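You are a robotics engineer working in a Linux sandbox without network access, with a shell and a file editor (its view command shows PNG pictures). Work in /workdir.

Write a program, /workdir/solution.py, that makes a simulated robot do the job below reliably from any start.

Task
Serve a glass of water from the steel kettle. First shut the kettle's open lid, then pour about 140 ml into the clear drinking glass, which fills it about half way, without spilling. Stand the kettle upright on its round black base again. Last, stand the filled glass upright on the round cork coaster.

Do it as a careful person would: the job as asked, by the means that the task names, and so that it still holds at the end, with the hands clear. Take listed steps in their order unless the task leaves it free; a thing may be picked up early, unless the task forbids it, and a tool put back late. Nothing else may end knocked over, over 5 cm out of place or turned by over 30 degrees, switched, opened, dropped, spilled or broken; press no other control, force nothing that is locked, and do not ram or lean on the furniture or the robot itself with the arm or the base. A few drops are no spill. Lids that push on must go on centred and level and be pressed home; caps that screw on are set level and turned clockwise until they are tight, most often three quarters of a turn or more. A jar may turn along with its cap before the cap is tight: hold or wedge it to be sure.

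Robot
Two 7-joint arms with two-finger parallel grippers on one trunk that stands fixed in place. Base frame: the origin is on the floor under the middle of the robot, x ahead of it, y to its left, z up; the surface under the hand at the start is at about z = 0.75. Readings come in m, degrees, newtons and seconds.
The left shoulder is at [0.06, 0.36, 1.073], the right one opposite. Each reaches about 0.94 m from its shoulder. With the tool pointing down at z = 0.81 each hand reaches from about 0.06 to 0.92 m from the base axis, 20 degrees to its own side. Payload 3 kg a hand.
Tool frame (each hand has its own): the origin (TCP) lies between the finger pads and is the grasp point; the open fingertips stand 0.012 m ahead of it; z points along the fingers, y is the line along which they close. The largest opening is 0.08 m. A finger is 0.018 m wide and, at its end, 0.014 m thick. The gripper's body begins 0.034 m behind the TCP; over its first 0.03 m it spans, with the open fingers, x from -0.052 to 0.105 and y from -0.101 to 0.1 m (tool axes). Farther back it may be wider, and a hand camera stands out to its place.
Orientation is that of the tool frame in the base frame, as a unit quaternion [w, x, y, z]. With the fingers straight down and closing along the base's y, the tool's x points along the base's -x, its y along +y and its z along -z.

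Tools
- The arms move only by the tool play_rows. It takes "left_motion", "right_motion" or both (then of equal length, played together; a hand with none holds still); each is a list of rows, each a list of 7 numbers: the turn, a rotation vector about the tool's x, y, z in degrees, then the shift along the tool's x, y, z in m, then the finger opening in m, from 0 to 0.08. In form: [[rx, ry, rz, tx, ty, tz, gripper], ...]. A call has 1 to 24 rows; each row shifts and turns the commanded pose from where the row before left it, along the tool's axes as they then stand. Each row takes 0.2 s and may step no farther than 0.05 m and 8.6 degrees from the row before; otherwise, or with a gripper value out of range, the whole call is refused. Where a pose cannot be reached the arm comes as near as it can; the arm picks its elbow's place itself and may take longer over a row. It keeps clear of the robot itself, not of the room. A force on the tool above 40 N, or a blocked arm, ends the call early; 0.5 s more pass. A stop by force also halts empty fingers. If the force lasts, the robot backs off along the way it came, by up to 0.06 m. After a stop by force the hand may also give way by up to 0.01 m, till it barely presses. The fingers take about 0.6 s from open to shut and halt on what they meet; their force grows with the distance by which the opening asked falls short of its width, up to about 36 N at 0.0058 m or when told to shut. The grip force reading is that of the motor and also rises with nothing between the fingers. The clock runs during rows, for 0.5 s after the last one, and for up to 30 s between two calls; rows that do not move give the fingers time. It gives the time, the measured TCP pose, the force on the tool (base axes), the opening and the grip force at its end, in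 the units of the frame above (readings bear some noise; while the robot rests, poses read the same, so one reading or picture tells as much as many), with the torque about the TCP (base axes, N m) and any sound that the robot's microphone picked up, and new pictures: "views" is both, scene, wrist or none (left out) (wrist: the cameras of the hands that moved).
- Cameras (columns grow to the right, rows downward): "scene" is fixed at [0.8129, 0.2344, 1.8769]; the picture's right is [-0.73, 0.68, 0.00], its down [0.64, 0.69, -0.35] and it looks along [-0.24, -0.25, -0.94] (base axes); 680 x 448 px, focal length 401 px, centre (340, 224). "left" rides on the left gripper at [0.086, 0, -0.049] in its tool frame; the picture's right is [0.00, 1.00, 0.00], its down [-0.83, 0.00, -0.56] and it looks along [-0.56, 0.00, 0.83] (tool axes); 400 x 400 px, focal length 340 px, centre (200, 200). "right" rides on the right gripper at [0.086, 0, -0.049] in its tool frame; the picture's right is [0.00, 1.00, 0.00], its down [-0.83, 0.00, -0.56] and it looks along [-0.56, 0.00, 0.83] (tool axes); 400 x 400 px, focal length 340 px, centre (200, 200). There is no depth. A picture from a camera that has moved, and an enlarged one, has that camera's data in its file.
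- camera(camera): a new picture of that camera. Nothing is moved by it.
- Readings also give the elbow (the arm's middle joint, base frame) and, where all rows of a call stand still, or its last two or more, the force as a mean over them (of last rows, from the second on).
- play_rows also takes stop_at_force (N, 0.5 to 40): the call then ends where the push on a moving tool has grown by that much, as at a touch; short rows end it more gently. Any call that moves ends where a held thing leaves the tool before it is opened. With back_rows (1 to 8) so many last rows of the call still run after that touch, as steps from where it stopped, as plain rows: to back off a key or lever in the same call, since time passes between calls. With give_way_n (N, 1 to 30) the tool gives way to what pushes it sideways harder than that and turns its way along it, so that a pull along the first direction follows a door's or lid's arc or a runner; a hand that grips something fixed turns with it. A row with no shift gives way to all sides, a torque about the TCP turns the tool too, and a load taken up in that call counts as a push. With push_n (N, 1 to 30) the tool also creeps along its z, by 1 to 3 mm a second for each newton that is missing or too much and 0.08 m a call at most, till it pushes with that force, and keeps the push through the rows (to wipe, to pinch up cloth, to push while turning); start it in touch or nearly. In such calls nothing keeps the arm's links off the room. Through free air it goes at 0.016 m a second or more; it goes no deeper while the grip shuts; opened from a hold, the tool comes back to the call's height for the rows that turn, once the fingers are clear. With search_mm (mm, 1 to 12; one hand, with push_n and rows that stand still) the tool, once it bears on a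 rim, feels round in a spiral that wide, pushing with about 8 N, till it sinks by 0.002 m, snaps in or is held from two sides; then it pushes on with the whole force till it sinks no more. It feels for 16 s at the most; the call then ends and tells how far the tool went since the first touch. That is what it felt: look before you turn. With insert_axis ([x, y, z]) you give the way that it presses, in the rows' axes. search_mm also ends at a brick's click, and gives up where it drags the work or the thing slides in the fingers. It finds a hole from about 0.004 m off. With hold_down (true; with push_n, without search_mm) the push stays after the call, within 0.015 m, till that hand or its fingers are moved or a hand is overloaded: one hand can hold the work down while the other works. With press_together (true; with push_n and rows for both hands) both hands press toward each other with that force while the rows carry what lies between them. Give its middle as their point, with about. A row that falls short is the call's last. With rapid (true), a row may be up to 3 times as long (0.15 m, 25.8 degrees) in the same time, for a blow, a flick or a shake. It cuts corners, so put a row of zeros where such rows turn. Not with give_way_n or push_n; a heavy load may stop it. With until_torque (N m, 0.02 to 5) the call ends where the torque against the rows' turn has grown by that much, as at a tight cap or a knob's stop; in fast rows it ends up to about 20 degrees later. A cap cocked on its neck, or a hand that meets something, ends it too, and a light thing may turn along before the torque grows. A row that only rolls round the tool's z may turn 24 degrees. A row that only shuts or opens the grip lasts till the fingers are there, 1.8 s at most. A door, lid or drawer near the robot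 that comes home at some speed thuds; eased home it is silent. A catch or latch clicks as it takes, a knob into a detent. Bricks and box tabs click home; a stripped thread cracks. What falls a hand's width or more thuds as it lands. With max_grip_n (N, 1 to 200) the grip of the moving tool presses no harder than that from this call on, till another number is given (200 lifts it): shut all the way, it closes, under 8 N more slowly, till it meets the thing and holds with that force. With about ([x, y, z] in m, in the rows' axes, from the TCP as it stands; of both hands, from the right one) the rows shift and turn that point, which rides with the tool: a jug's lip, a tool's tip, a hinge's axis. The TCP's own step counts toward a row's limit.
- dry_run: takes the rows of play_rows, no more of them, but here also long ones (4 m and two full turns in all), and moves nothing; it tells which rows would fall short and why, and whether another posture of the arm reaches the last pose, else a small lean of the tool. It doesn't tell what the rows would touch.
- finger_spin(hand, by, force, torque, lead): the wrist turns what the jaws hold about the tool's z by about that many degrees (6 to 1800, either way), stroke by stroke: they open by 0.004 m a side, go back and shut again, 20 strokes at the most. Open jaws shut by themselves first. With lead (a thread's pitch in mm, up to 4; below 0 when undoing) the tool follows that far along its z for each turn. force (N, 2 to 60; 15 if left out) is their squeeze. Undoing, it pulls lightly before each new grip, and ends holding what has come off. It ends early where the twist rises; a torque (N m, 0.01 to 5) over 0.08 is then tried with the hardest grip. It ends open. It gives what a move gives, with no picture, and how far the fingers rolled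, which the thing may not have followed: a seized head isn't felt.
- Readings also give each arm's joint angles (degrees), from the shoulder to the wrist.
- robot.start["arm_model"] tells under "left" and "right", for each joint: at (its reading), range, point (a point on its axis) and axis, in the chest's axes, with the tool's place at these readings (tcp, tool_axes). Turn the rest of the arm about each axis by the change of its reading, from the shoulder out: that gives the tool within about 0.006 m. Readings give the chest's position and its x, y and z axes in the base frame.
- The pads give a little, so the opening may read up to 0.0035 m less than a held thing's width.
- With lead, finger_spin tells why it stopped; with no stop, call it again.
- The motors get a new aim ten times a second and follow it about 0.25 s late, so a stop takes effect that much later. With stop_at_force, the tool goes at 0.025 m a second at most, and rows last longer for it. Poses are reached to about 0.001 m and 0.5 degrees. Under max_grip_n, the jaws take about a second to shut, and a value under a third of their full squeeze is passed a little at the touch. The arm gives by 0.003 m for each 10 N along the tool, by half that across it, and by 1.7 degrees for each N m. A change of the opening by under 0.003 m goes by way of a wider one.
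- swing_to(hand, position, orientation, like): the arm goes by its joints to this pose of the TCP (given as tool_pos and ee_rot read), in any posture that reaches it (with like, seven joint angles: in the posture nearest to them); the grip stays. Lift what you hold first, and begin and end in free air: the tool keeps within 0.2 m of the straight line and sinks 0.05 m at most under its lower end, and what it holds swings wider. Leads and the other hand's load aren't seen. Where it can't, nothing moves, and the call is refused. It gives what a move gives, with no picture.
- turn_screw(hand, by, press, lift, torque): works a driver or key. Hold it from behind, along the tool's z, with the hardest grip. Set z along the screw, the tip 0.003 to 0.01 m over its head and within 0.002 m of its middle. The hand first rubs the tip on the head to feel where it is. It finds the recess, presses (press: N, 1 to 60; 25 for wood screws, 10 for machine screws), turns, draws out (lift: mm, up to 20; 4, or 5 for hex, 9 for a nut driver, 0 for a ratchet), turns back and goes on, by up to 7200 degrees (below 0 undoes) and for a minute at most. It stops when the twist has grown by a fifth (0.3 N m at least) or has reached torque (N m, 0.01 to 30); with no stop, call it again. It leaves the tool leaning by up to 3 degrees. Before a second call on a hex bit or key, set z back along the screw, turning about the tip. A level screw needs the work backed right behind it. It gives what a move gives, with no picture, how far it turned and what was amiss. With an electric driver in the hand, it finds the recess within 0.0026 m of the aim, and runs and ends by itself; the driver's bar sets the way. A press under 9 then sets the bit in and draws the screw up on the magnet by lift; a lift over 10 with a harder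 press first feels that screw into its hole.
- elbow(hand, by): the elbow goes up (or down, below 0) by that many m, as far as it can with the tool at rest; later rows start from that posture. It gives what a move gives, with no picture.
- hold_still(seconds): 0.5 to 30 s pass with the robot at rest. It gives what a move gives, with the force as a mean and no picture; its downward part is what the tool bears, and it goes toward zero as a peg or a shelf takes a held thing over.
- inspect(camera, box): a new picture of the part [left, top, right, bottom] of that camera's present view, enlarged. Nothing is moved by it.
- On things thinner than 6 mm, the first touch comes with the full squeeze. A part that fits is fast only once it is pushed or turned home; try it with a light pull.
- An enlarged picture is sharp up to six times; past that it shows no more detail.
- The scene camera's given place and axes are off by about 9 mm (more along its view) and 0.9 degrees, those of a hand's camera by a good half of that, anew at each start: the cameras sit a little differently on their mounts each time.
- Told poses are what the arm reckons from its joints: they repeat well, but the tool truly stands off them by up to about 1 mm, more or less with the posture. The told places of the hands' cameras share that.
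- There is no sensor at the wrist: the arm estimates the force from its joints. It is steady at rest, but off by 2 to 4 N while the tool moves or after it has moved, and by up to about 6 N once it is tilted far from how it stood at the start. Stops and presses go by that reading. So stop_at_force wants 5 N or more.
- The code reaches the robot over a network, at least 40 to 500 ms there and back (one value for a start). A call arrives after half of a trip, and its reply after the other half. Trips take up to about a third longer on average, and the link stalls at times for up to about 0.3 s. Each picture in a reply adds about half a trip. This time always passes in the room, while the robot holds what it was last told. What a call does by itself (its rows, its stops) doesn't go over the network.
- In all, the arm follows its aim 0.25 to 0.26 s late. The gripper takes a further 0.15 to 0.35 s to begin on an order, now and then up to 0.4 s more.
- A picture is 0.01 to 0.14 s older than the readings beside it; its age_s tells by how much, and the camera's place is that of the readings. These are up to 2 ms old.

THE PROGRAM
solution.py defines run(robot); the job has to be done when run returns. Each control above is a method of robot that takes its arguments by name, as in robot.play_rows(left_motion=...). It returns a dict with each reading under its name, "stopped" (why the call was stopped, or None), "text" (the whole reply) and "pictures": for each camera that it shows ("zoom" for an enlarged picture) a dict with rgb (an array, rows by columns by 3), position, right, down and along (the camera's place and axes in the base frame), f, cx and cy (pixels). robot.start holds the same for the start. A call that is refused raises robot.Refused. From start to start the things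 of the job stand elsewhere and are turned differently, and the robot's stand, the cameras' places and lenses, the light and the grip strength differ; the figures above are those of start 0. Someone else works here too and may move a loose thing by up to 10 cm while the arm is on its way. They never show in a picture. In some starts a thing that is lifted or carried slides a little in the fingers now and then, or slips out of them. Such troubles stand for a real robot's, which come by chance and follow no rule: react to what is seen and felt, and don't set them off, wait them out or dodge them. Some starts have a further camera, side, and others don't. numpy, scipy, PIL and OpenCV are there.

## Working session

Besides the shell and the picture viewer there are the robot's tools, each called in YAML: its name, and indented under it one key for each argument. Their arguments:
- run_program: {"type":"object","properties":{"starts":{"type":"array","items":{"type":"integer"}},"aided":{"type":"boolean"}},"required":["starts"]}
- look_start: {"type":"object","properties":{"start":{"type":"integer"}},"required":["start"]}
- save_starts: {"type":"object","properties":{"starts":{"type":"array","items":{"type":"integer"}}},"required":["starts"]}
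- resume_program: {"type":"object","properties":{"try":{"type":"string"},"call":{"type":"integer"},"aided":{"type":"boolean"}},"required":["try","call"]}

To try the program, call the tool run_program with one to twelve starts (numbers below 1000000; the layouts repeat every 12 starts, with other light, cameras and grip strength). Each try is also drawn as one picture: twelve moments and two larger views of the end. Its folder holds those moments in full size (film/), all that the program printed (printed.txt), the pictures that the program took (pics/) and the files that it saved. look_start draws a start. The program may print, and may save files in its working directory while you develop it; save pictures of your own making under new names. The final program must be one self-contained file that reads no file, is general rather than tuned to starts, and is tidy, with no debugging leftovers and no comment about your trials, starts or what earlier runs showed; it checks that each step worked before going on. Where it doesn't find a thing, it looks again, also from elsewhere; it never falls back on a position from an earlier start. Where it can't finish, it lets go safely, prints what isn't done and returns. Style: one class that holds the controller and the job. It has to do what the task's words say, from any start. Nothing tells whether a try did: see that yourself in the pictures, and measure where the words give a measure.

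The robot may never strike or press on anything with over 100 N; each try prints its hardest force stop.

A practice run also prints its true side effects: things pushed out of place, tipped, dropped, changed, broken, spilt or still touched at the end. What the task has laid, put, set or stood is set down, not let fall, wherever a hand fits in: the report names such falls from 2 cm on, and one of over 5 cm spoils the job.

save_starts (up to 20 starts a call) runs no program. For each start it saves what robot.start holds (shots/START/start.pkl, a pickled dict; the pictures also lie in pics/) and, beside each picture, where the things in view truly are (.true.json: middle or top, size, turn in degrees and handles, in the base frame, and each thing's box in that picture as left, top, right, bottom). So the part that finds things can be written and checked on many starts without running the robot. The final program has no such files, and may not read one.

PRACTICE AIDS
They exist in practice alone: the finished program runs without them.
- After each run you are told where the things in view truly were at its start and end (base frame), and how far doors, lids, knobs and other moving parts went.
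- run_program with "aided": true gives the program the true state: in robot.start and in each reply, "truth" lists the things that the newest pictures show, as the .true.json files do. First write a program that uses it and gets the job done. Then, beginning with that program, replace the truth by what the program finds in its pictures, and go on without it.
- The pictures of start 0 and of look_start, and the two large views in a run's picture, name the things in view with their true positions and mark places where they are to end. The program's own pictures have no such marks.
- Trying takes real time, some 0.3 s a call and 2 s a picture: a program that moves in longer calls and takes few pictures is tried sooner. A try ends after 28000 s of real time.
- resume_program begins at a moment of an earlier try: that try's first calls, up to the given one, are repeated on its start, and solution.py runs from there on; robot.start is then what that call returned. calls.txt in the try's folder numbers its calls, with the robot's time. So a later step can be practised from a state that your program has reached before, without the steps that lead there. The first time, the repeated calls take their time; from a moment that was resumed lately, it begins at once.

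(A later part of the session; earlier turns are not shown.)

```bash
cd /workdir && ls && wc -l src/* && cat build.sh
```

```text
__pycache__
build.sh
chk1.py
chk2.py
chk3.py
dat.py
dev
m_left.png
m_scene_a.png
m_scene_b.png
mm.py
mock.py
mont.py
mount.pkl
off.py
pics
pv.py
rect.py
runs
shots
solution.py
src
start0
summ.py
sweep.py
t_a.py
t_cal.py
t_g1.py
t_h1.py
t_k1.py
t_k2.py
t_k3.py
t_l1.py
t_p1.py
t_r.py
t_r2.py
t_round.py
t_s.py
t_w1.py
t_z.py
t_z2.py
t_z3.py
t_z4.py
t_z5.py
t_z6.py
tab.py
v.png
v2.png
   86 src/10_geometry.py
   24 src/15_shapes.py
   64 src/18_arm.py
   90 src/20_vision.py
   44 src/22_finders.py
   52 src/23_glass.py
  120 src/24_kettle.py
  636 src/30_job.py
 1116 total
#!/bin/sh
# ./build.sh [dev files to append]
cd /workdir; cat src/*.py "$@" > solution.py; python -m py_compile solution.py && wc -l solution.py
```

```bash
cd /workdir && cat src/30_job.py
```

```text
# ---------------------------------------------------------------- the job

TARGET_ML = 140
OPEN = 0.08
CAMERA = np.array([0.086, 0.0, -0.049])     # a hand camera's place in its tool's axes
NOWHERE = np.zeros(3)
DESK_MIDDLE, DESK_HALF = np.array([0.61, 0.06, DESK]), (0.37, 0.52)
REST = {"left": (np.array([0.38, 0.30, 1.25]), pointing(0, -10)),
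        "right": (np.array([0.40, -0.50, 1.2]), pointing(-30))}
RIGHT_LOOKOUT = (np.array([0.38, -0.15, 1.25]), pointing(0, -10))
NEAR_LOOKOUTS = [REST["left"], (np.array([0.42, -0.05, 1.25]), pointing(0, -10))]
FAR_LOOKOUTS = [(np.array([0.52, 0.25, 1.25]), pointing(-20, 5)), (np.array([0.50, 0.05, 1.25]), pointing(0, 5)),
                (np.array([0.50, 0.25, 1.22]), pointing(15, 0)), (np.array([0.48, -0.05, 1.25]), pointing(-25, 0))]
EDGE_LOOKOUTS = [(np.array([0.42, -0.2, 1.25]), pointing(-10, -15)), (np.array([0.38, 0.12, 1.25]), pointing(0, -22))]
FINDERS = {"glass": (rim_score, 0.003), "coaster": (cork_score, 0.006)}     # score and search step

GRASP_HEIGHT, GRASP_BACK, CARRY_LIFT = 0.071, 0.045, 0.014
HOVERS = [(0.26, 0.08, 0.04), (0.18, GRASP_BACK, 0.02), (0.125, GRASP_BACK, 0.006)]     # height, stand-off, slack
SIDEWAYS = np.array([[-1.0, 0, 0], [0, 0, -1], [0, -1, 0]])     # the tool's axes at the handle, in the kettle's
PINCH_OPENING, ENTRY_OPENING, HANG_OPENING = 0.036, 0.02, 0.056
POUR_HEADING = 95
POUR_PATH = np.array([[0, 20, 35, 45, 55, 62],                  # tilt
                      [0.19, 0.13, 0.09, 0.065, 0.042, 0.028],  # height of the lip over the rim
                      [0.068, 0.038, 0.018, 0.016, 0.014, 0.012]])  # and how far it is short of the glass's middle
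ML_PER_DEGREE, MOST_TILT = 17, 92
WATCH_AXES = pointing(-45, 35)


class WaterServer:
    """Shuts the kettle's lid, pours a glass of water, puts the kettle back and serves the glass."""

    def __init__(self, robot):
        self.robot, self.state, self.heard = robot, robot.start, ""
        self.arms = {hand: arm_model(robot.start, hand) for hand in REST}
        self.opening = {hand: OPEN for hand in REST}
        self.mount = {hand: None for hand in REST}
        self.wall = leftmost(self.arms["left"], self.arms["left"]["at"]) + 0.05
        self.place = {}             # glass, coaster and the kettle's base
        self.kettle = None          # place and axes while it stands
        self.in_hand = None         # its place and axes in the tool's while it's carried
        self.glass_hand = self.glass_width = None
        self.millilitres = 0.0
        self.to_do = ["shut the lid", "pour the water", "stand the kettle on its base", "stand the glass on the coaster"]

    def run(self):
        try:
            self.calibrate()
            self.shut_lid()
            self.fill_glass()
            self.serve_glass()
        except Exception as trouble:
            print(f"Stopped: {trouble}")
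        try:
            self.let_go()
        except Exception as trouble:
            print(f"The hands could not be cleared: {trouble}")
        print(f"Not done: {', '.join(self.to_do)}." if self.to_do else f"Served about {self.millilitres:.0f} ml.")

    def done(self, step):
        if step in self.to_do:
            self.to_do.remove(step)

    # ---- moving and looking

    def pose(self, hand):
        return np.array(self.state[hand + "_tool_pos"]), matrix_of(self.state[hand + "_ee_rot"])

    def note(self, reply):
        self.state = reply
        self.heard += "".join(line for line in reply["text"].splitlines() if "heard" in line)
        return reply["stopped"]

    def try_move(self, hand, *poses, opening=None, step=0.045, degrees=8, **options):
        """Goes straight from pose to pose; gives the reason if that was stopped."""
        if opening is not None:
            self.opening[hand] = opening
        rows, (p, R) = [], self.pose(hand)
        for goal, axes in poses:
            twist = Rotation.from_matrix(R.T @ axes).as_rotvec(degrees=True)
            count = int(np.ceil(max(np.linalg.norm(goal - p) / step, np.linalg.norm(twist) / degrees, 1)))
            for _ in range(count):
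                rows.append([*map(float, twist / count), *map(float, (goal - p) @ R / count), self.opening[hand]])
                R = R @ Rotation.from_rotvec(twist / count, degrees=True).as_matrix()
            p = goal
        for first in range(0, len(rows), 24):
            stopped = self.note(self.robot.play_rows(**{hand + "_motion": rows[first:first + 24]}, **options))
            if stopped:
                return stopped
        return None

    def move(self, hand, *poses, **options):
        stopped = self.try_move(hand, *poses, **options)
        if stopped or np.linalg.norm(self.pose(hand)[0] - poses[-1][0]) > 0.012:
            raise RuntimeError(f"the {hand} hand did not get to {poses[-1][0].round(3)} ({stopped or 'out of reach'})")

    def grip(self, hand, opening, **options):
        self.opening[hand] = opening
        self.note(self.robot.play_rows(**{hand + "_motion": [[0, 0, 0, 0, 0, 0, opening]] * 2}, **options))
        return self.state[hand + "_grip_width"]

    def posture(self, hand, pose, seed=None):
        seed = [0, 20, 0, 120, 0, 60, bearing(-pose[1][:, 0])] if seed is None else seed
        return posture(self.arms[hand], pose, seed, self.wall)

    def swing(self, hand, pose, seed=None):
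        """Goes by the joints through free air, into a posture that keeps the elbow off the wall."""
        p, R = self.pose(hand)
        if np.linalg.norm(p - pose[0]) < 0.005 and angle_between(R, pose[1]) < 2:
            return
        angles = self.posture(hand, pose, seed)[0]
        if angles is None:
            raise RuntimeError(f"the {hand} hand cannot reach {pose[0].round(3)}")
        orientation = np.roll(Rotation.from_matrix(pose[1]).as_quat(), 1)
        stopped = self.note(self.robot.swing_to(hand=hand, position=pose[0].tolist(),
                                                orientation=orientation.tolist(), like=angles.tolist()))
        if stopped:
            raise RuntimeError(f"the {hand} arm was stopped on its way ({stopped})")

    def rise(self, hand, height=0.22):
        p, R = self.pose(hand)
        if p[2] < DESK + height - 0.005:
            self.move(hand, (on_desk(p) + height * Z, R))

    def rest(self, hand):
        self.rise(hand)
        self.swing(hand, REST[hand])

    def look(self, hand):
        return make_view(self.robot.camera(camera=hand)["pictures"][hand], self.pose(hand), self.mount[hand])

    def calibrate(self):
        """Finds how each hand camera really sits, from the fingers in its pictures, and finds the side wall."""
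        for hand, pose in (("left", REST["left"]), ("right", RIGHT_LOOKOUT)):
            for shift in (0.0, 0.08):
                self.swing(hand, (pose[0] + shift * X, pose[1]))
                widths, views = zip(*[(self.grip(hand, opening), self.look(hand)) for opening in (0.0, 0.04)])
                mount, quality = finger_fit(views, self.pose(hand), widths)
                if quality > 0.3:
                    self.mount[hand] = mount
                    break
            self.grip(hand, OPEN)
        self.rest("right")
        self.wall = find_side_wall(self.look("left")) or self.wall

    def scan(self, *names):
        """Looks over the desk from one lookout after another until these things show."""
        self.rest("right")
        self.rise("left")
        best = {name: 0.4 for name in names}
        for name in names:
            self.place.pop(name, None)
        for lookout in NEAR_LOOKOUTS + EDGE_LOOKOUTS + FAR_LOOKOUTS:
            self.swing("left", lookout)
            view = self.look("left")
            for name in names:
                score, step = FINDERS[name]
                place, quality = find_round(view, score, DESK_MIDDLE, DESK_HALF, step)
                if quality > best[name]:
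                    self.place[name], best[name] = place, quality
            if min(best.values()) > 0.56:
                return
        if min(best.values()) <= 0.4:
            raise RuntimeError(f"the {min(best, key=best.get)} is nowhere to be seen")

    def sight(self, view, name, least):
        """Updates a thing's place from a close view; gives by how much it changed, or None if it doesn't show."""
        score, step = FINDERS[name]
        place, quality = find_round(view, score, self.place[name], (0.12, 0.12), step / 2)
        if quality < least:
            return None
        change = apart(place, self.place[name])
        self.place[name] = self.floor(place) if name == "glass" else place
        return change

    def floor(self, place):
        """The point under a place, on the coaster or else on the desk."""
        return on_desk(place) + (apart(place, self.coaster_top()) < COASTER_RADIUS) * COASTER_HEIGHT * Z

    # ---- the lid

    def at_kettle(self, x, y, z):
        place, axes = self.kettle
        return place + axes @ [x, y, z]

    def sight_kettle(self, view, least, half=0.12, turned=40):
        """Updates the standing kettle's pose from a close view; tells whether it shows."""
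        place, axes = self.kettle
        place, heading, quality = find_kettle(view, place, (half, half), bearing(axes[:, 0]) + span(turned, 5))
        if quality >= least:
            self.kettle = place, turn(Z, heading)
        return quality >= least

    def scan_for_kettle(self):
        self.rise("left")
        for lookout in FAR_LOOKOUTS + NEAR_LOOKOUTS:
            self.swing("left", lookout)
            place, heading, quality = find_kettle(self.look("left"), DESK_MIDDLE, DESK_HALF, np.arange(0, 360, 15))
            if quality > 0.52:
                self.kettle = place, turn(Z, heading)
                return
        raise RuntimeError("the kettle is nowhere to be seen")

    def kettle_side(self):
        """1 if the robot is on the kettle's left, -1 if on its right."""
        place, axes = self.kettle
        return -np.sign(place @ axes[:, 1])

    def look_at_lid(self):
        """Looks at the kettle from its side and gives the lid's angle."""
        for _ in range(4):
            side, before = self.kettle_side(), self.kettle[0]
            axes = pointing(bearing(-side * self.kettle[1][:, 1]), 11)
            self.swing("left", (self.at_kettle(0, side * 0.26, 0.4) - axes @ CAMERA, axes))
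            view = self.look("left")
            if not self.sight_kettle(view, 0.45):
                self.scan_for_kettle()
            elif apart(before, self.kettle[0]) < 0.03:
                return lid_angle(view, *self.kettle)
        raise RuntimeError("the kettle's lid cannot be made out")

    def push_lid(self):
        """Pushes the lid from behind with shut fingers, along its arc, until it falls and latches."""
        side = self.kettle_side()
        axes = pointing(bearing(-side * self.kettle[1][:, 1]) - side * 12, 45)
        arc = [HINGE + 0.083 * turn(Y, -angle) @ X for angle in (90, 75, 60, 45, 35, 25)]
        self.heard = ""
        self.move("left", (self.at_kettle(-0.085, 0, 0.35), axes), (self.at_kettle(-0.075, 0, 0.28), axes), opening=0.0)
        self.try_move("left", *[(self.at_kettle(*point), axes) for point in arc], step=0.012)
        self.move("left", (self.at_kettle(0.025, 0, 0.24), axes))
        if "click" not in self.heard:
            self.try_move("left", (self.at_kettle(0.025, 0, 0.205), axes), step=0.002, stop_at_force=7)
        self.move("left", (self.at_kettle(0, side * 0.05, 0.34), axes))
        self.grip("left", OPEN)

    def shut_lid(self):
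        self.scan_for_kettle()
        for pushes in range(4):
            if self.look_at_lid() == 0 and pushes:
                self.place["base"] = self.kettle[0]
                return self.done("shut the lid")
            self.push_lid()
        raise RuntimeError("the lid does not stay shut")

    # ---- the glass

    def hand_heading(self, hand, place, preferred=0.0):
        """Heading at which a hand has the most room to take or set the glass at a place, or None."""
        outline = np.vstack([grid([-0.04, 0.02, 0.08], [-0.1, 0.0, 0.1], [0.0]), [0.15, 0, 0]])

        def merit(heading):
            points = place + outline @ pointing(heading).T
            room = min(self.wall - 0.06 - points[:, 1].max(), apart(points.T, self.kettle[0]).min() - 0.075)
            return min(room, 0.05) - 0.0002 * abs(heading - preferred)

        stations = [(GRASP_HEIGHT, 0), (GRASP_HEIGHT, GRASP_BACK + 0.01), *(hover[:2] for hover in HOVERS)]
        for heading in sorted((0, 30, -30, 60, -60, 90, -90, -135), key=merit, reverse=True):
            axes = pointing(heading)
            if all(self.posture(hand, (place + back * axes[:, 0] + height * Z, axes))[1] < 8 for height, back in stations):
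                return heading
        return None

    def choose_hand(self, goal):
        """The hand that takes the glass and where it brings it: to the goal, or to where the other hand takes over."""
        hands = [hand for hand in REST if self.hand_heading(hand, self.place["glass"]) is not None]
        between = [on_desk(p) for p in ([0.47, 0.0], [0.40, 0.08], [0.52, 0.12])
                   if apart(p, self.place["coaster"]) > 0.1 and apart(p, self.place["glass"]) > 0.03]
        for stop in [goal] + between:
            for hand in hands:
                if self.hand_heading(hand, stop) is not None:
                    return hand, stop
        raise RuntimeError("the glass is out of reach")

    def hover(self, hand, axes):
        """Comes down to just over the glass, looking at each height; tells whether it stayed where expected."""
        for height, back, slack in HOVERS:
            pose = self.place["glass"] + back * axes[:, 0] + height * Z, axes
            if height == HOVERS[0][0]:
                self.swing(hand, pose, self.posture(hand, (self.place["glass"] + GRASP_HEIGHT * Z, axes))[0])
            else:
                self.move(hand, pose)
            change = self.sight(self.look(hand), "glass", 0.4 if height > 0.15 else 0.25)
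            if change is None or change > slack:
                self.rise(hand)
                if change is None:
                    self.scan("glass")
                return False
        return True

    def grasp_glass(self, hand, axes):
        """Slides the fingers round the glass below its wide rim and shuts them; tells whether they hold it."""
        grasp = self.place["glass"] + GRASP_HEIGHT * Z
        stopped = (self.try_move(hand, (grasp + GRASP_BACK * axes[:, 0], axes), step=0.018)
                   or self.try_move(hand, (grasp, axes), step=0.008))
        if not stopped and 0.068 < self.grip(hand, 0.0, max_grip_n=20) < 0.0785:
            self.glass_hand, self.glass_width = hand, self.state[hand + "_grip_width"]
            return True
        self.release_glass(hand)
        return False

    def release_glass(self, hand):
        p, R = self.pose(hand)
        self.grip(hand, OPEN, max_grip_n=200)
        self.glass_hand = None
        self.try_move(hand, (p + GRASP_BACK * R[:, 0], R), step=0.009)
< truncated lines 305-333 >
...rue
        return False

    def carry_glass(self, hand, goal):
        """Lifts the glass a little and carries it over the desk; tells whether it got there without sliding."""
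        start, axes = self.pose(hand)
        lift = (max(self.place["glass"][2], goal[2]) - DESK + GRASP_HEIGHT + CARRY_LIFT) * Z
        if self.try_move(hand, (on_desk(start) + lift, axes), step=0.006) or not self.holds_glass(hand):
            return False
        for point in self.route(on_desk(start), on_desk(goal)):
            heading = self.hand_heading(hand, point, bearing(-axes[:, 0]))
            axes = axes if heading is None else pointing(heading)
            if apart(point, self.pose(hand)[0]) > 0.002 and not self.shift_glass(hand, point + lift, axes):
                return False
        return True

    def centre_on_coaster(self, hand):
        """Brings the carried glass over the middle of the coaster as the hand's camera sees it."""
        for _ in range(2):
            if self.sight(self.look(hand), "coaster", 0.2) is None:
                del self.place["coaster"]
                return
            p, R = self.pose(hand)
            goal = np.array([*self.place["coaster"][:2], p[2]])
            if apart(p, goal) < 0.004 or self.posture(hand, (goal, R))[1] > 8 or not self.shift_glass(hand, goal, R):
                return

    def set_glass_down(self, hand):
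        """Lowers the glass until it stands, and lets go."""
        for _ in range(2):
            p, R = self.pose(hand)
            bottom = self.floor(p) + (GRASP_HEIGHT - 0.002) * Z
            if self.state[hand + "_grip_width"] > 0.06 and p[2] > bottom[2] + 0.005:
                self.try_move(hand, (bottom, R), step=0.002, stop_at_force=6)
        self.place["glass"] = self.floor(self.pose(hand)[0])
        self.release_glass(hand)

    def by_the_wall(self, place):
        """Whether an upright hand there would touch the side wall, or what hangs on it abreast of the kettle."""
        return self.wall - place[1] < (0.19 if place[0] > self.kettle[0][0] - 0.17 else 0.095)

    def draw_out_glass(self):
        """Takes the glass by its rim, with the hand leaning away from the wall, and stands it farther out."""
        glass, axes = self.place["glass"], pointing(80, 20)
        rim = glass + np.sign(glass[0] - 0.6) * GLASS_RIM * axes[:, 1] + (GLASS_HEIGHT - 0.012) * Z
        self.rest("right")
        self.rise("left")
        self.swing("left", (rim + [0, -0.05, 0.1], axes), self.posture("left", (rim, axes))[0])
        self.move("left", (rim + 0.035 * Z, axes), opening=PINCH_OPENING, step=0.02)
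        if not self.try_move("left", (rim, axes), step=0.004, stop_at_force=6):
            self.grip("left", 0.0, max_grip_n=20)
            self.try_move("left", (rim + 0.01 * Z, axes), (rim + [0, -0.08, 0.01], axes), step=0.008)
            self.try_move("left", (self.pose("left")[0] - 0.012 * Z, axes), step=0.002, stop_at_force=6)
            self.grip("left", PINCH_OPENING, max_grip_n=200)
        self.rise("left")
        self.grip("left", OPEN)
        self.scan("glass")

    def bring_glass(self, goal_now):
        """Moves the glass until it is seen standing at the goal, which may change as things are moved."""
        for _ in range(14):
            if "coaster" not in self.place:
                self.scan("coaster")
            if self.by_the_wall(self.place["glass"]):
                self.draw_out_glass()
                continue
            hand, stop = self.choose_hand(goal_now())
            self.rest("left" if hand == "right" else "right")
            axes = pointing(self.hand_heading(hand, self.place["glass"]))
            if not self.hover(hand, axes):
                continue
            if self.glass_at(goal_now()):
                return self.rise(hand)
            if not self.grasp_glass(hand, axes):
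                continue
            if self.carry_glass(hand, stop) and stop[2] > DESK:
                self.centre_on_coaster(hand)
            self.set_glass_down(hand)
            view = self.look(hand)
            if apart(self.coaster_top(), self.place["glass"]) < 0.06 and self.sight(view, "coaster", 0.22) is None:
                del self.place["coaster"]
            if self.sight(view, "glass", 0.45) is not None and self.glass_at(goal_now()):
                return self.rise(hand)
        raise RuntimeError("the glass could not be brought to its place")

    def glass_at(self, goal):
        return "coaster" in self.place and apart(self.place["glass"], goal) < 0.011

    def coaster_top(self):
        return self.place.get("coaster", NOWHERE) + COASTER_HEIGHT * Z

    def serve_glass(self):
        self.rest("right")
        self.scan("coaster")
        self.bring_glass(self.coaster_top)
        self.done("stand the glass on the coaster")

    # ---- the kettle

    def watch_pose(self, place, distance, height):
        return place - distance * toward(-45) + height * Z - WATCH_AXES @ CAMERA, WATCH_AXES

    def pour_spot(self):
        """A free place before the kettle where one hand can pour and the other can watch."""
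        ideal = self.kettle[0] + [-0.19, 0.16, 0]
        spots = ideal + grid(span(0.06, 0.02), span(0.04, 0.02), [0.0])
        if (abs(self.place["glass"] - ideal) < [0.062, 0.03, 0.001]).all():
            spots = np.vstack([self.place["glass"], sorted(spots, key=lambda p: apart(p, ideal))])
        else:
            spots = sorted(spots, key=lambda p: apart(p, ideal))
        for spot in spots:
            if (apart(spot, self.coaster_top()) > 0.105
                    and self.posture("left", self.watch_pose(spot, 0.28, 0.15))[1] < 2):
                return spot
        raise RuntimeError("there is no free place to pour")

    def handle_pose(self, x=0.0, y=0.0, z=0.0, slope=0.0):
        """Pose of the right hand at this offset from the handle's loop, its fingers sloping down."""
        return self.at_kettle(*(HOLD + [x, y, z])), self.kettle[1] @ turn(X, slope) @ SIDEWAYS

    def face_handle(self):
        """Brings the right hand level with the handle, finding the kettle on the way; tells whether it did."""
        self.grip("right", OPEN)
        self.swing("right", self.handle_pose(0.03, 0.15, 0.2, 35), [15, 30, 0, 110, -140, 65, 60])
        before, above = self.kettle[0], self.look("right")
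        if not self.sight_kettle(above, 0.27, 0.04, 5) or apart(before, self.kettle[0]) > 0.03:
            return False
        self.move("right", self.handle_pose(0.03, 0.16, 0.02))
        place, heading, quality = refine_kettle([above, self.look("right")], self.kettle[0], bearing(self.kettle[1][:, 0]))
        if quality < 0.2 or apart(place, self.kettle[0]) > 0.01:
            self.move("right", self.handle_pose(0.03, 0.15, 0.2, 35))
            return False
        self.kettle = place, turn(Z, heading)
        return True

    def lift_kettle(self):
        """Spreads the fingers inside the handle's loop and lifts; tells whether the kettle's weight is felt."""
        self.move("right", self.handle_pose(y=0.06, z=0.002), self.handle_pose(y=0.045, z=0.002), opening=ENTRY_OPENING)
        self.try_move("right", self.handle_pose(y=-0.002, z=0.002), step=0.004, stop_at_force=6)
        p, R = self.pose("right")
        if np.linalg.norm(p - self.at_kettle(*HOLD)) < 0.008:
            free = self.state["right_force"][2]
            self.grip("right", HANG_OPENING)
            self.in_hand = SIDEWAYS.T @ -HOLD, SIDEWAYS.T
            self.try_move("right", (p + 0.016 * Z, R), step=0.004)
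            if free - self.state["right_force"][2] > 4:
                self.place["base"] = self.kettle[0]
                return True
            self.try_move("right", (p, R), step=0.004)
        self.release_kettle()
        return False

    def release_kettle(self):
        self.grip("right", ENTRY_OPENING)
        self.in_hand = None
        for _ in range(3):
            self.move("right", (self.pose("right")[0] * [1, 1, 0] + (DESK + HOLD[2] + 0.002) * Z, self.pose("right")[1]))
            p, R = self.pose("right")
            if not self.try_move("right", (p - 0.045 * R[:, 2], R), step=0.005, stop_at_force=6):
                break
        self.move("right", self.handle_pose(0.03, 0.16, 0.02), self.handle_pose(0.03, 0.15, 0.2, 35))

    def take_kettle(self):
        return any(self.face_handle() and self.lift_kettle() for _ in range(2))

    def carrying(self, place, axes):
        """Pose of the right hand that gives the carried kettle this pose."""
        offset, relative = self.in_hand
        return place - axes @ relative.T @ offset, axes @ relative.T

    def carried(self):
        (p, R), (offset, relative) = self.pose("right"), self.in_hand
        return p + R @ offset, R @ relative

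    def sight_carried(self, view, least):
        """Updates how the kettle hangs in the hand; tells whether it shows."""
        place, axes, quality = refine_held(view, *self.carried())
        if quality >= least:
            p, R = self.pose("right")
            self.in_hand = R.T @ (place - p), R.T @ axes
        return quality >= least

    def pouring(self, tilt):
        height, short = (np.interp(tilt, POUR_PATH[0], row) for row in POUR_PATH[1:])
        axes = turn(Z, POUR_HEADING) @ turn(Y, tilt)
        lip = self.place["glass"] + (GLASS_HEIGHT + height) * Z - short * toward(POUR_HEADING)
        return self.carrying(lip - axes @ LIP, axes)

    def above_base(self, height):
        return self.carrying(self.place["base"] + height * Z, self.kettle[1])

    def zoom_on_glass(self, wide):
        """An enlarged picture of the glass, with the camera axes of the wide view."""
        middle = self.place["glass"] + 0.065 * Z
        uv, half = project(wide, middle), 0.09 * wide["f"] / np.linalg.norm(middle - wide["position"])
        box = np.clip([*(uv - half), *(uv + half)], 0, wide["log"].shape[0]).astype(int).tolist()
        view = make_view(self.robot.inspect(camera="left", box=box)["pictures"]["zoom"])
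        return dict(view, position=wide["position"], axes=wide["axes"])

    def pour(self):
        """Tilts the kettle over the glass until the water stands at its mark; False if glass or kettle are amiss."""
        glass, already = self.place["glass"], self.millilitres
        self.move("right", self.above_base(0.12), *map(self.pouring, POUR_PATH[0, :2]), step=0.03, degrees=5)
        wide = self.look("left")
        wide["axes"], clarity = aim_at_glass(wide, glass)
        if clarity < 0.36 or not glass_shows(self.zoom_on_glass(wide), glass):
            return False
        self.move("right", *map(self.pouring, POUR_PATH[0, 2:5]), step=0.02, degrees=5)
        if not self.sight_carried(dict(self.look("left"), axes=wide["axes"]), 0.18):
            return False
        tilt = POUR_PATH[0, 4]
        self.move("right", self.pouring(tilt), step=0.01)
        before = self.zoom_on_glass(wide)

        def measure(least):
            view = self.zoom_on_glass(wide)
            self.millilitres = max(least, water_in(view, before, glass))
            return glass_shows(view, glass)

        for _ in range(4):
            while tilt < MOST_TILT:
                last = self.millilitres
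                if not measure(last):
                    return False
                missing = TARGET_ML - self.millilitres - 0.3 * (self.millilitres - last)
                if missing < 2:
                    break
                tilt += np.clip(0.45 * missing / ML_PER_DEGREE, 0.25, 1.8 if self.millilitres > already else 3.0)
                self.move("right", self.pouring(tilt), step=0.01, degrees=1.0)
            self.move("right", *[self.pouring(tilt - 8)] * 3, degrees=4)
            if not measure(already):
                return False
            if self.millilitres > TARGET_ML - 8 or tilt >= MOST_TILT:
                break
            tilt -= 0.5
            self.move("right", self.pouring(tilt), step=0.01, degrees=2.0)
        return True

    def right_kettle(self):
        """Brings the kettle upright along the pouring path and back over its base."""
        tilt = np.degrees(np.arccos(min(1.0, self.carried()[1][2, 2])))
        path = [self.pouring(t) for t in POUR_PATH[0, ::-1] if t < tilt - 4] if tilt > 10 else []
        self.move("right", *path, self.above_base(0.12), step=0.03, degrees=5)

    def seat_kettle(self):
        """Lowers the kettle onto its base as the left camera sees them; tells whether it sank into its seat."""
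        view = self.look("left")
        base, quality = find_round(view, base_score, self.place["base"], (0.12, 0.12), 0.004)
        if quality > 0.35:
            self.place["base"] = base
        self.sight_carried(view, 0.3)
        self.move("right", self.above_base(0.04), self.above_base(0.016), step=0.02)
        for _ in range(2):
            self.try_move("right", self.above_base(-0.012), step=0.0015, stop_at_force=6)
            if self.pose("right")[0][2] < DESK + HOLD[2] + 0.004:
                return True
        return False

    def put_kettle_back(self):
        """Stands the kettle on its base and lets go; tells whether it is then seen seated."""
        self.right_kettle()
        self.rise("left", 0.26)
        self.move("left", self.watch_pose(self.place["base"], 0.4, 0.33))
        for tries_left in (2, 1, 0):
            if self.seat_kettle() or not tries_left:
                break
            self.move("right", self.above_base(0.12), step=0.02)
        self.kettle = self.place["base"], self.kettle[1]
        self.release_kettle()
        return self.sight_kettle(self.look("left"), 0.42, 0.04, 15) and apart(self.kettle[0], self.place["base"]) < 0.008

    def fill_glass(self):
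        for _ in range(4):
            self.scan("glass", "coaster")
            self.bring_glass(self.pour_spot)
            self.swing("left", self.watch_pose(self.place["glass"], 0.28, 0.28))
            self.move("left", self.watch_pose(self.place["glass"], 0.28, 0.15))
            if not self.take_kettle():
                self.rest("right")
                self.scan_for_kettle()
                continue
            poured = self.pour()
            if abs(self.millilitres - TARGET_ML) < 25:
                self.done("pour the water")
            seated = self.put_kettle_back() or (self.take_kettle() and self.put_kettle_back())
            self.rest("right")
            if poured or self.millilitres > TARGET_ML - 15:
                if seated:
                    self.done("stand the kettle on its base")
                return
        raise RuntimeError("the glass could not be filled")

    def let_go(self):
        """Sets down whatever a hand still holds and takes both hands away."""
        if self.in_hand is not None:
            self.put_kettle_back()
        if self.glass_hand:
            self.set_glass_down(self.glass_hand)
        for hand in ("right", "left"):
            self.rest(hand)


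def run(robot):
    WaterServer(robot).run()
```

```bash
cd /workdir && sed -n 300,336p src/30_job.py && cat src/10_geometry.py src/15_shapes.py src/18_arm.py
```

```text
    def release_glass(self, hand):
        p, R = self.pose(hand)
        self.grip(hand, OPEN, max_grip_n=200)
        self.glass_hand = None
        self.try_move(hand, (p + GRASP_BACK * R[:, 0], R), step=0.009)
        self.rise(hand, 0.19)

    def route(self, start, end):
        """Way points for carrying the glass: along the robot's side of the desk, and not across the coaster."""
        def clearance(points):
            line = np.vstack([np.linspace(a, b, 20) for a, b in zip([start] + points, points)])
            return apart(line.T, self.place["coaster"]).min()

        near, far = sorted((start, end), key=lambda p: p[0])
        routes = [[on_desk([max(near[0], min(far[0], 0.46)), far[1]]), end], [end], [on_desk([far[0], near[1]]), end]]
        enough = min(0.09, apart(start, self.place["coaster"]), apart(end, self.place["coaster"]))
        return max(routes, key=lambda points: min(clearance(points), enough - 1e-6))

    def holds_glass(self, hand):
        """Whether the glass sits in the fingers as it was taken; it tapers, so a slide changes their opening."""
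        return abs(self.state[hand + "_grip_width"] - self.glass_width) < 0.00035

    def shift_glass(self, hand, goal, axes):
        """Moves the held glass in stretches, the shortest near the coaster; tells whether it got there without sliding."""
        for _ in range(20):
            p, R = self.pose(hand)
            stretch = np.clip(apart(p, self.place["coaster"]) - 0.09, 0.03, 0.1)
            share = stretch / max(stretch, apart(p, goal))
            twist = Rotation.from_rotvec(share * Rotation.from_matrix(R.T @ axes).as_rotvec()).as_matrix()
            stopped = self.try_move(hand, (p + share * (goal - p), R @ twist), step=0.02, degrees=5)
            if stopped or not self.holds_glass(hand):
                break
            if share == 1:
                return True
        return False

    def carry_glass(self, hand, goal):
import cv2
import numpy as np
from scipy.interpolate import CubicSpline
from scipy.ndimage import median_filter
from scipy.optimize import minimize
from scipy.spatial.transform import Rotation

X, Y, Z = np.eye(3)
DESK = 0.75


# ---------------------------------------------------------------- geometry

def unit(v):
    v = np.asarray(v, float)
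    return v / (np.linalg.norm(v, axis=-1, keepdims=True) + 1e-12)


def turn(axis, degrees):
    return Rotation.from_rotvec(unit(axis) * np.radians(degrees)).as_matrix()


def matrix_of(quaternion):
    return Rotation.from_quat(np.roll(quaternion, -1)).as_matrix()


def angle_between(a, b):
    return np.degrees(Rotation.from_matrix(a.T @ b).magnitude())


def bearing(v):
    return np.degrees(np.arctan2(v[1], v[0]))


def toward(heading):
    return turn(Z, heading) @ X


def on_desk(p):
    return np.array([p[0], p[1], DESK])


def apart(a, b):
    """Horizontal distance."""
    return np.hypot(a[0] - b[0], a[1] - b[1])


def pointing(heading, pitch=0.0):
    """Tool axes with the fingers raised from straight down toward a heading."""
    return turn(Z, heading) @ turn(Y, -pitch) @ np.diag([-1.0, 1.0, -1.0])


def radial(angles):
    return np.stack([np.cos(angles), np.sin(angles), 0 * angles], -1)


def ring(radius, height, count):
    """Points and tangents of a level circle about the z axis."""
    out = radial((np.arange(count) + 0.5) * 2 * np.pi / count)
    return radius * out + height * Z, np.cross(Z, out)


def silhouette(eyes, heights, radii, slopes, side):
    """Points and tangents of one side of a body turned about the z axis, as seen from eyes (n, 1, 3)."""
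    cosine = (radii - slopes * (heights - eyes[..., 2])) / np.hypot(eyes[..., 0], eyes[..., 1])
    out = radial(np.arctan2(eyes[..., 1], eyes[..., 0]) + side * np.arccos(np.clip(cosine, -1, 1)))
    return radii[:, None] * out + heights[:, None] * Z, slopes[:, None] * out + Z


def grid(*axes):
    return np.stack(np.meshgrid(*axes, indexing="ij"), -1).reshape(-1, len(axes))


def span(half, step):
    return np.arange(-half, half + step / 2, step)


def climb(score, start, scale):
    """Local maximum of score near start; scale is the first step of each value."""
    start, scale = np.asarray(start, float), np.asarray(scale, float)
    n = len(start)
    found = minimize(lambda u: -score(start + u * scale), np.zeros(n), method="Nelder-Mead",
                     options={"initial_simplex": np.vstack([np.zeros(n), np.eye(n)]), "xatol": 0.03, "fatol": 1e-3})
    return start + found.x * scale, -found.fun


# ---------------------------------------------------------------- shapes

FINGER_TIP = (0.0093, 0.009)        # z and x of the fingertip's edge that faces the hand camera
PAD_THICKNESS, FINGER_THICKNESS = 0.0095, 0.014
GLASS_HEIGHT, GLASS_RIM = 0.10, 0.0388
GLASS_FOOT, GLASS_TAPER = 0.0325, 0.075
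GLASS_FLOOR, GLASS_WALL = 0.012, 0.003
COASTER_HEIGHT, COASTER_RADIUS = 0.006, 0.05

# The kettle's own axes: x toward the spout, z up, origin on the desk under the seated kettle.
BODY = np.array([[0.035, 0.085, 0.135, 0.185],                                # heights
                 [0.0785, 0.076, 0.067, 0.051]])                               # radii
HANDLE = np.array([[-0.07, 0.1894], [-0.09, 0.1881], [-0.1053, 0.1801], [-0.117, 0.1619], [-0.1204, 0.14],
                   [-0.1195, 0.11], [-0.1133, 0.08], [-0.1015, 0.055]])       # middle line, x and z
HANDLE_SECTION = [0.0115, 0.0197]   # half thickness, half width
MOUTH = [0.049, 0.1925]             # radius and height of the rings that show as edges
FOOT = [0.08, 0.027]
BASE = [0.0823, 0.002]
LIP = np.array([0.0775, 0.0, 0.179])
SPOUT_ROOT = np.array([0.058, 0.0173, 0.18])
HINGE, LID_LENGTH = np.array([-0.049, 0.0, 0.199]), 0.1
HOLD = np.array([-0.093, 0.011, 0.13])   # where the tool holds the kettle, inside the handle's loop


# ---------------------------------------------------------------- arms

def arm_model(start, hand):
    told, chest, origin = start["arm_model"][hand], np.array(start["chest axes"]), np.array(start["chest position"])
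    return {"at": np.array(told["at"]), "range": np.array(told["range"]),
            "points": origin + told["point"] @ chest, "axes": unit(told["axis"] @ chest),
            "tcp": origin + told["tcp"] @ chest, "tool": matrix_of(start[hand + "_ee_rot"])}


def forward(arm, angles):
    """Tool position and axes, and each joint's point and axis."""
    R, shift, points, axes = np.eye(3), np.zeros(3), [], []
    turns = Rotation.from_rotvec(arm["axes"] * np.radians(angles - arm["at"])[:, None]).as_matrix()
    for point, axis, joint in zip(arm["points"], arm["axes"], turns):
        points.append(R @ point + shift)
        axes.append(R @ axis)
        shift, R = shift + R @ (point - joint @ point), R @ joint
    return R @ arm["tcp"] + shift, R @ arm["tool"], np.array(points), np.array(axes)


def inverse(arm, pose, angles, free=1.0):
    """Joint angles near the given ones that reach a pose, or None."""
    for _ in range(60):
        p, R, points, axes = forward(arm, angles)
        error = np.r_[pose[0] - p, 0.3 * Rotation.from_matrix(pose[1] @ R.T).as_rotvec()]
        if np.linalg.norm(error) < 5e-4:
            return angles
        J = np.r_[np.cross(axes, p - points).T, 0.3 * axes.T] * free
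        change = np.degrees(J.T @ np.linalg.solve(J @ J.T + 4e-4 * np.eye(6), error))
        angles = np.clip(angles + change * 20 / max(20, abs(change).max()), *(arm["range"] + [3, -3]).T)
    return None


def leftmost(arm, angles):
    """Largest y that the elbow, forearm, wrist, gripper or camera takes up."""
    p, R, points, axes = forward(arm, angles)
    hand = p + np.array([[0, 0.075, -0.06], [0, -0.075, -0.06], [0.086, 0, -0.05]]) @ R.T
    return max(points[3, 1] + 0.07 + 0.065 * abs(axes[3, 1]), points[4, 1] + 0.07,
               p[1] - 0.2 * R[1, 2] + 0.06, hand[:, 1].max() + 0.03)


def posture(arm, pose, seed, wall):
    """Joint angles for a pose with the elbow off the wall and the joints off their limits, and their cost."""
    first = inverse(arm, pose, np.array(seed, float))
    if first is None:
        return None, np.inf
    choices = [first]
    for sign in (-1, 1):
        angles = first
        for _ in range(6):
            angles = inverse(arm, pose, angles + sign * np.array([8, 0, -8, 0, 0, 0, 0]), np.arange(7) > 0)
            if angles is None:
                break
            choices.append(angles)

    def cost(angles):
        room = abs(angles[:, None] - arm["range"]).min(1)
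        return (((angles[2] - seed[2]) / 40) ** 2 + (np.maximum(0, 15 - room) ** 2).sum() / 100
                + (max(0, leftmost(arm, angles) + 0.07 - wall) / 0.02) ** 2)

    best = min(choices, key=cost)
    return best, cost(best)
```

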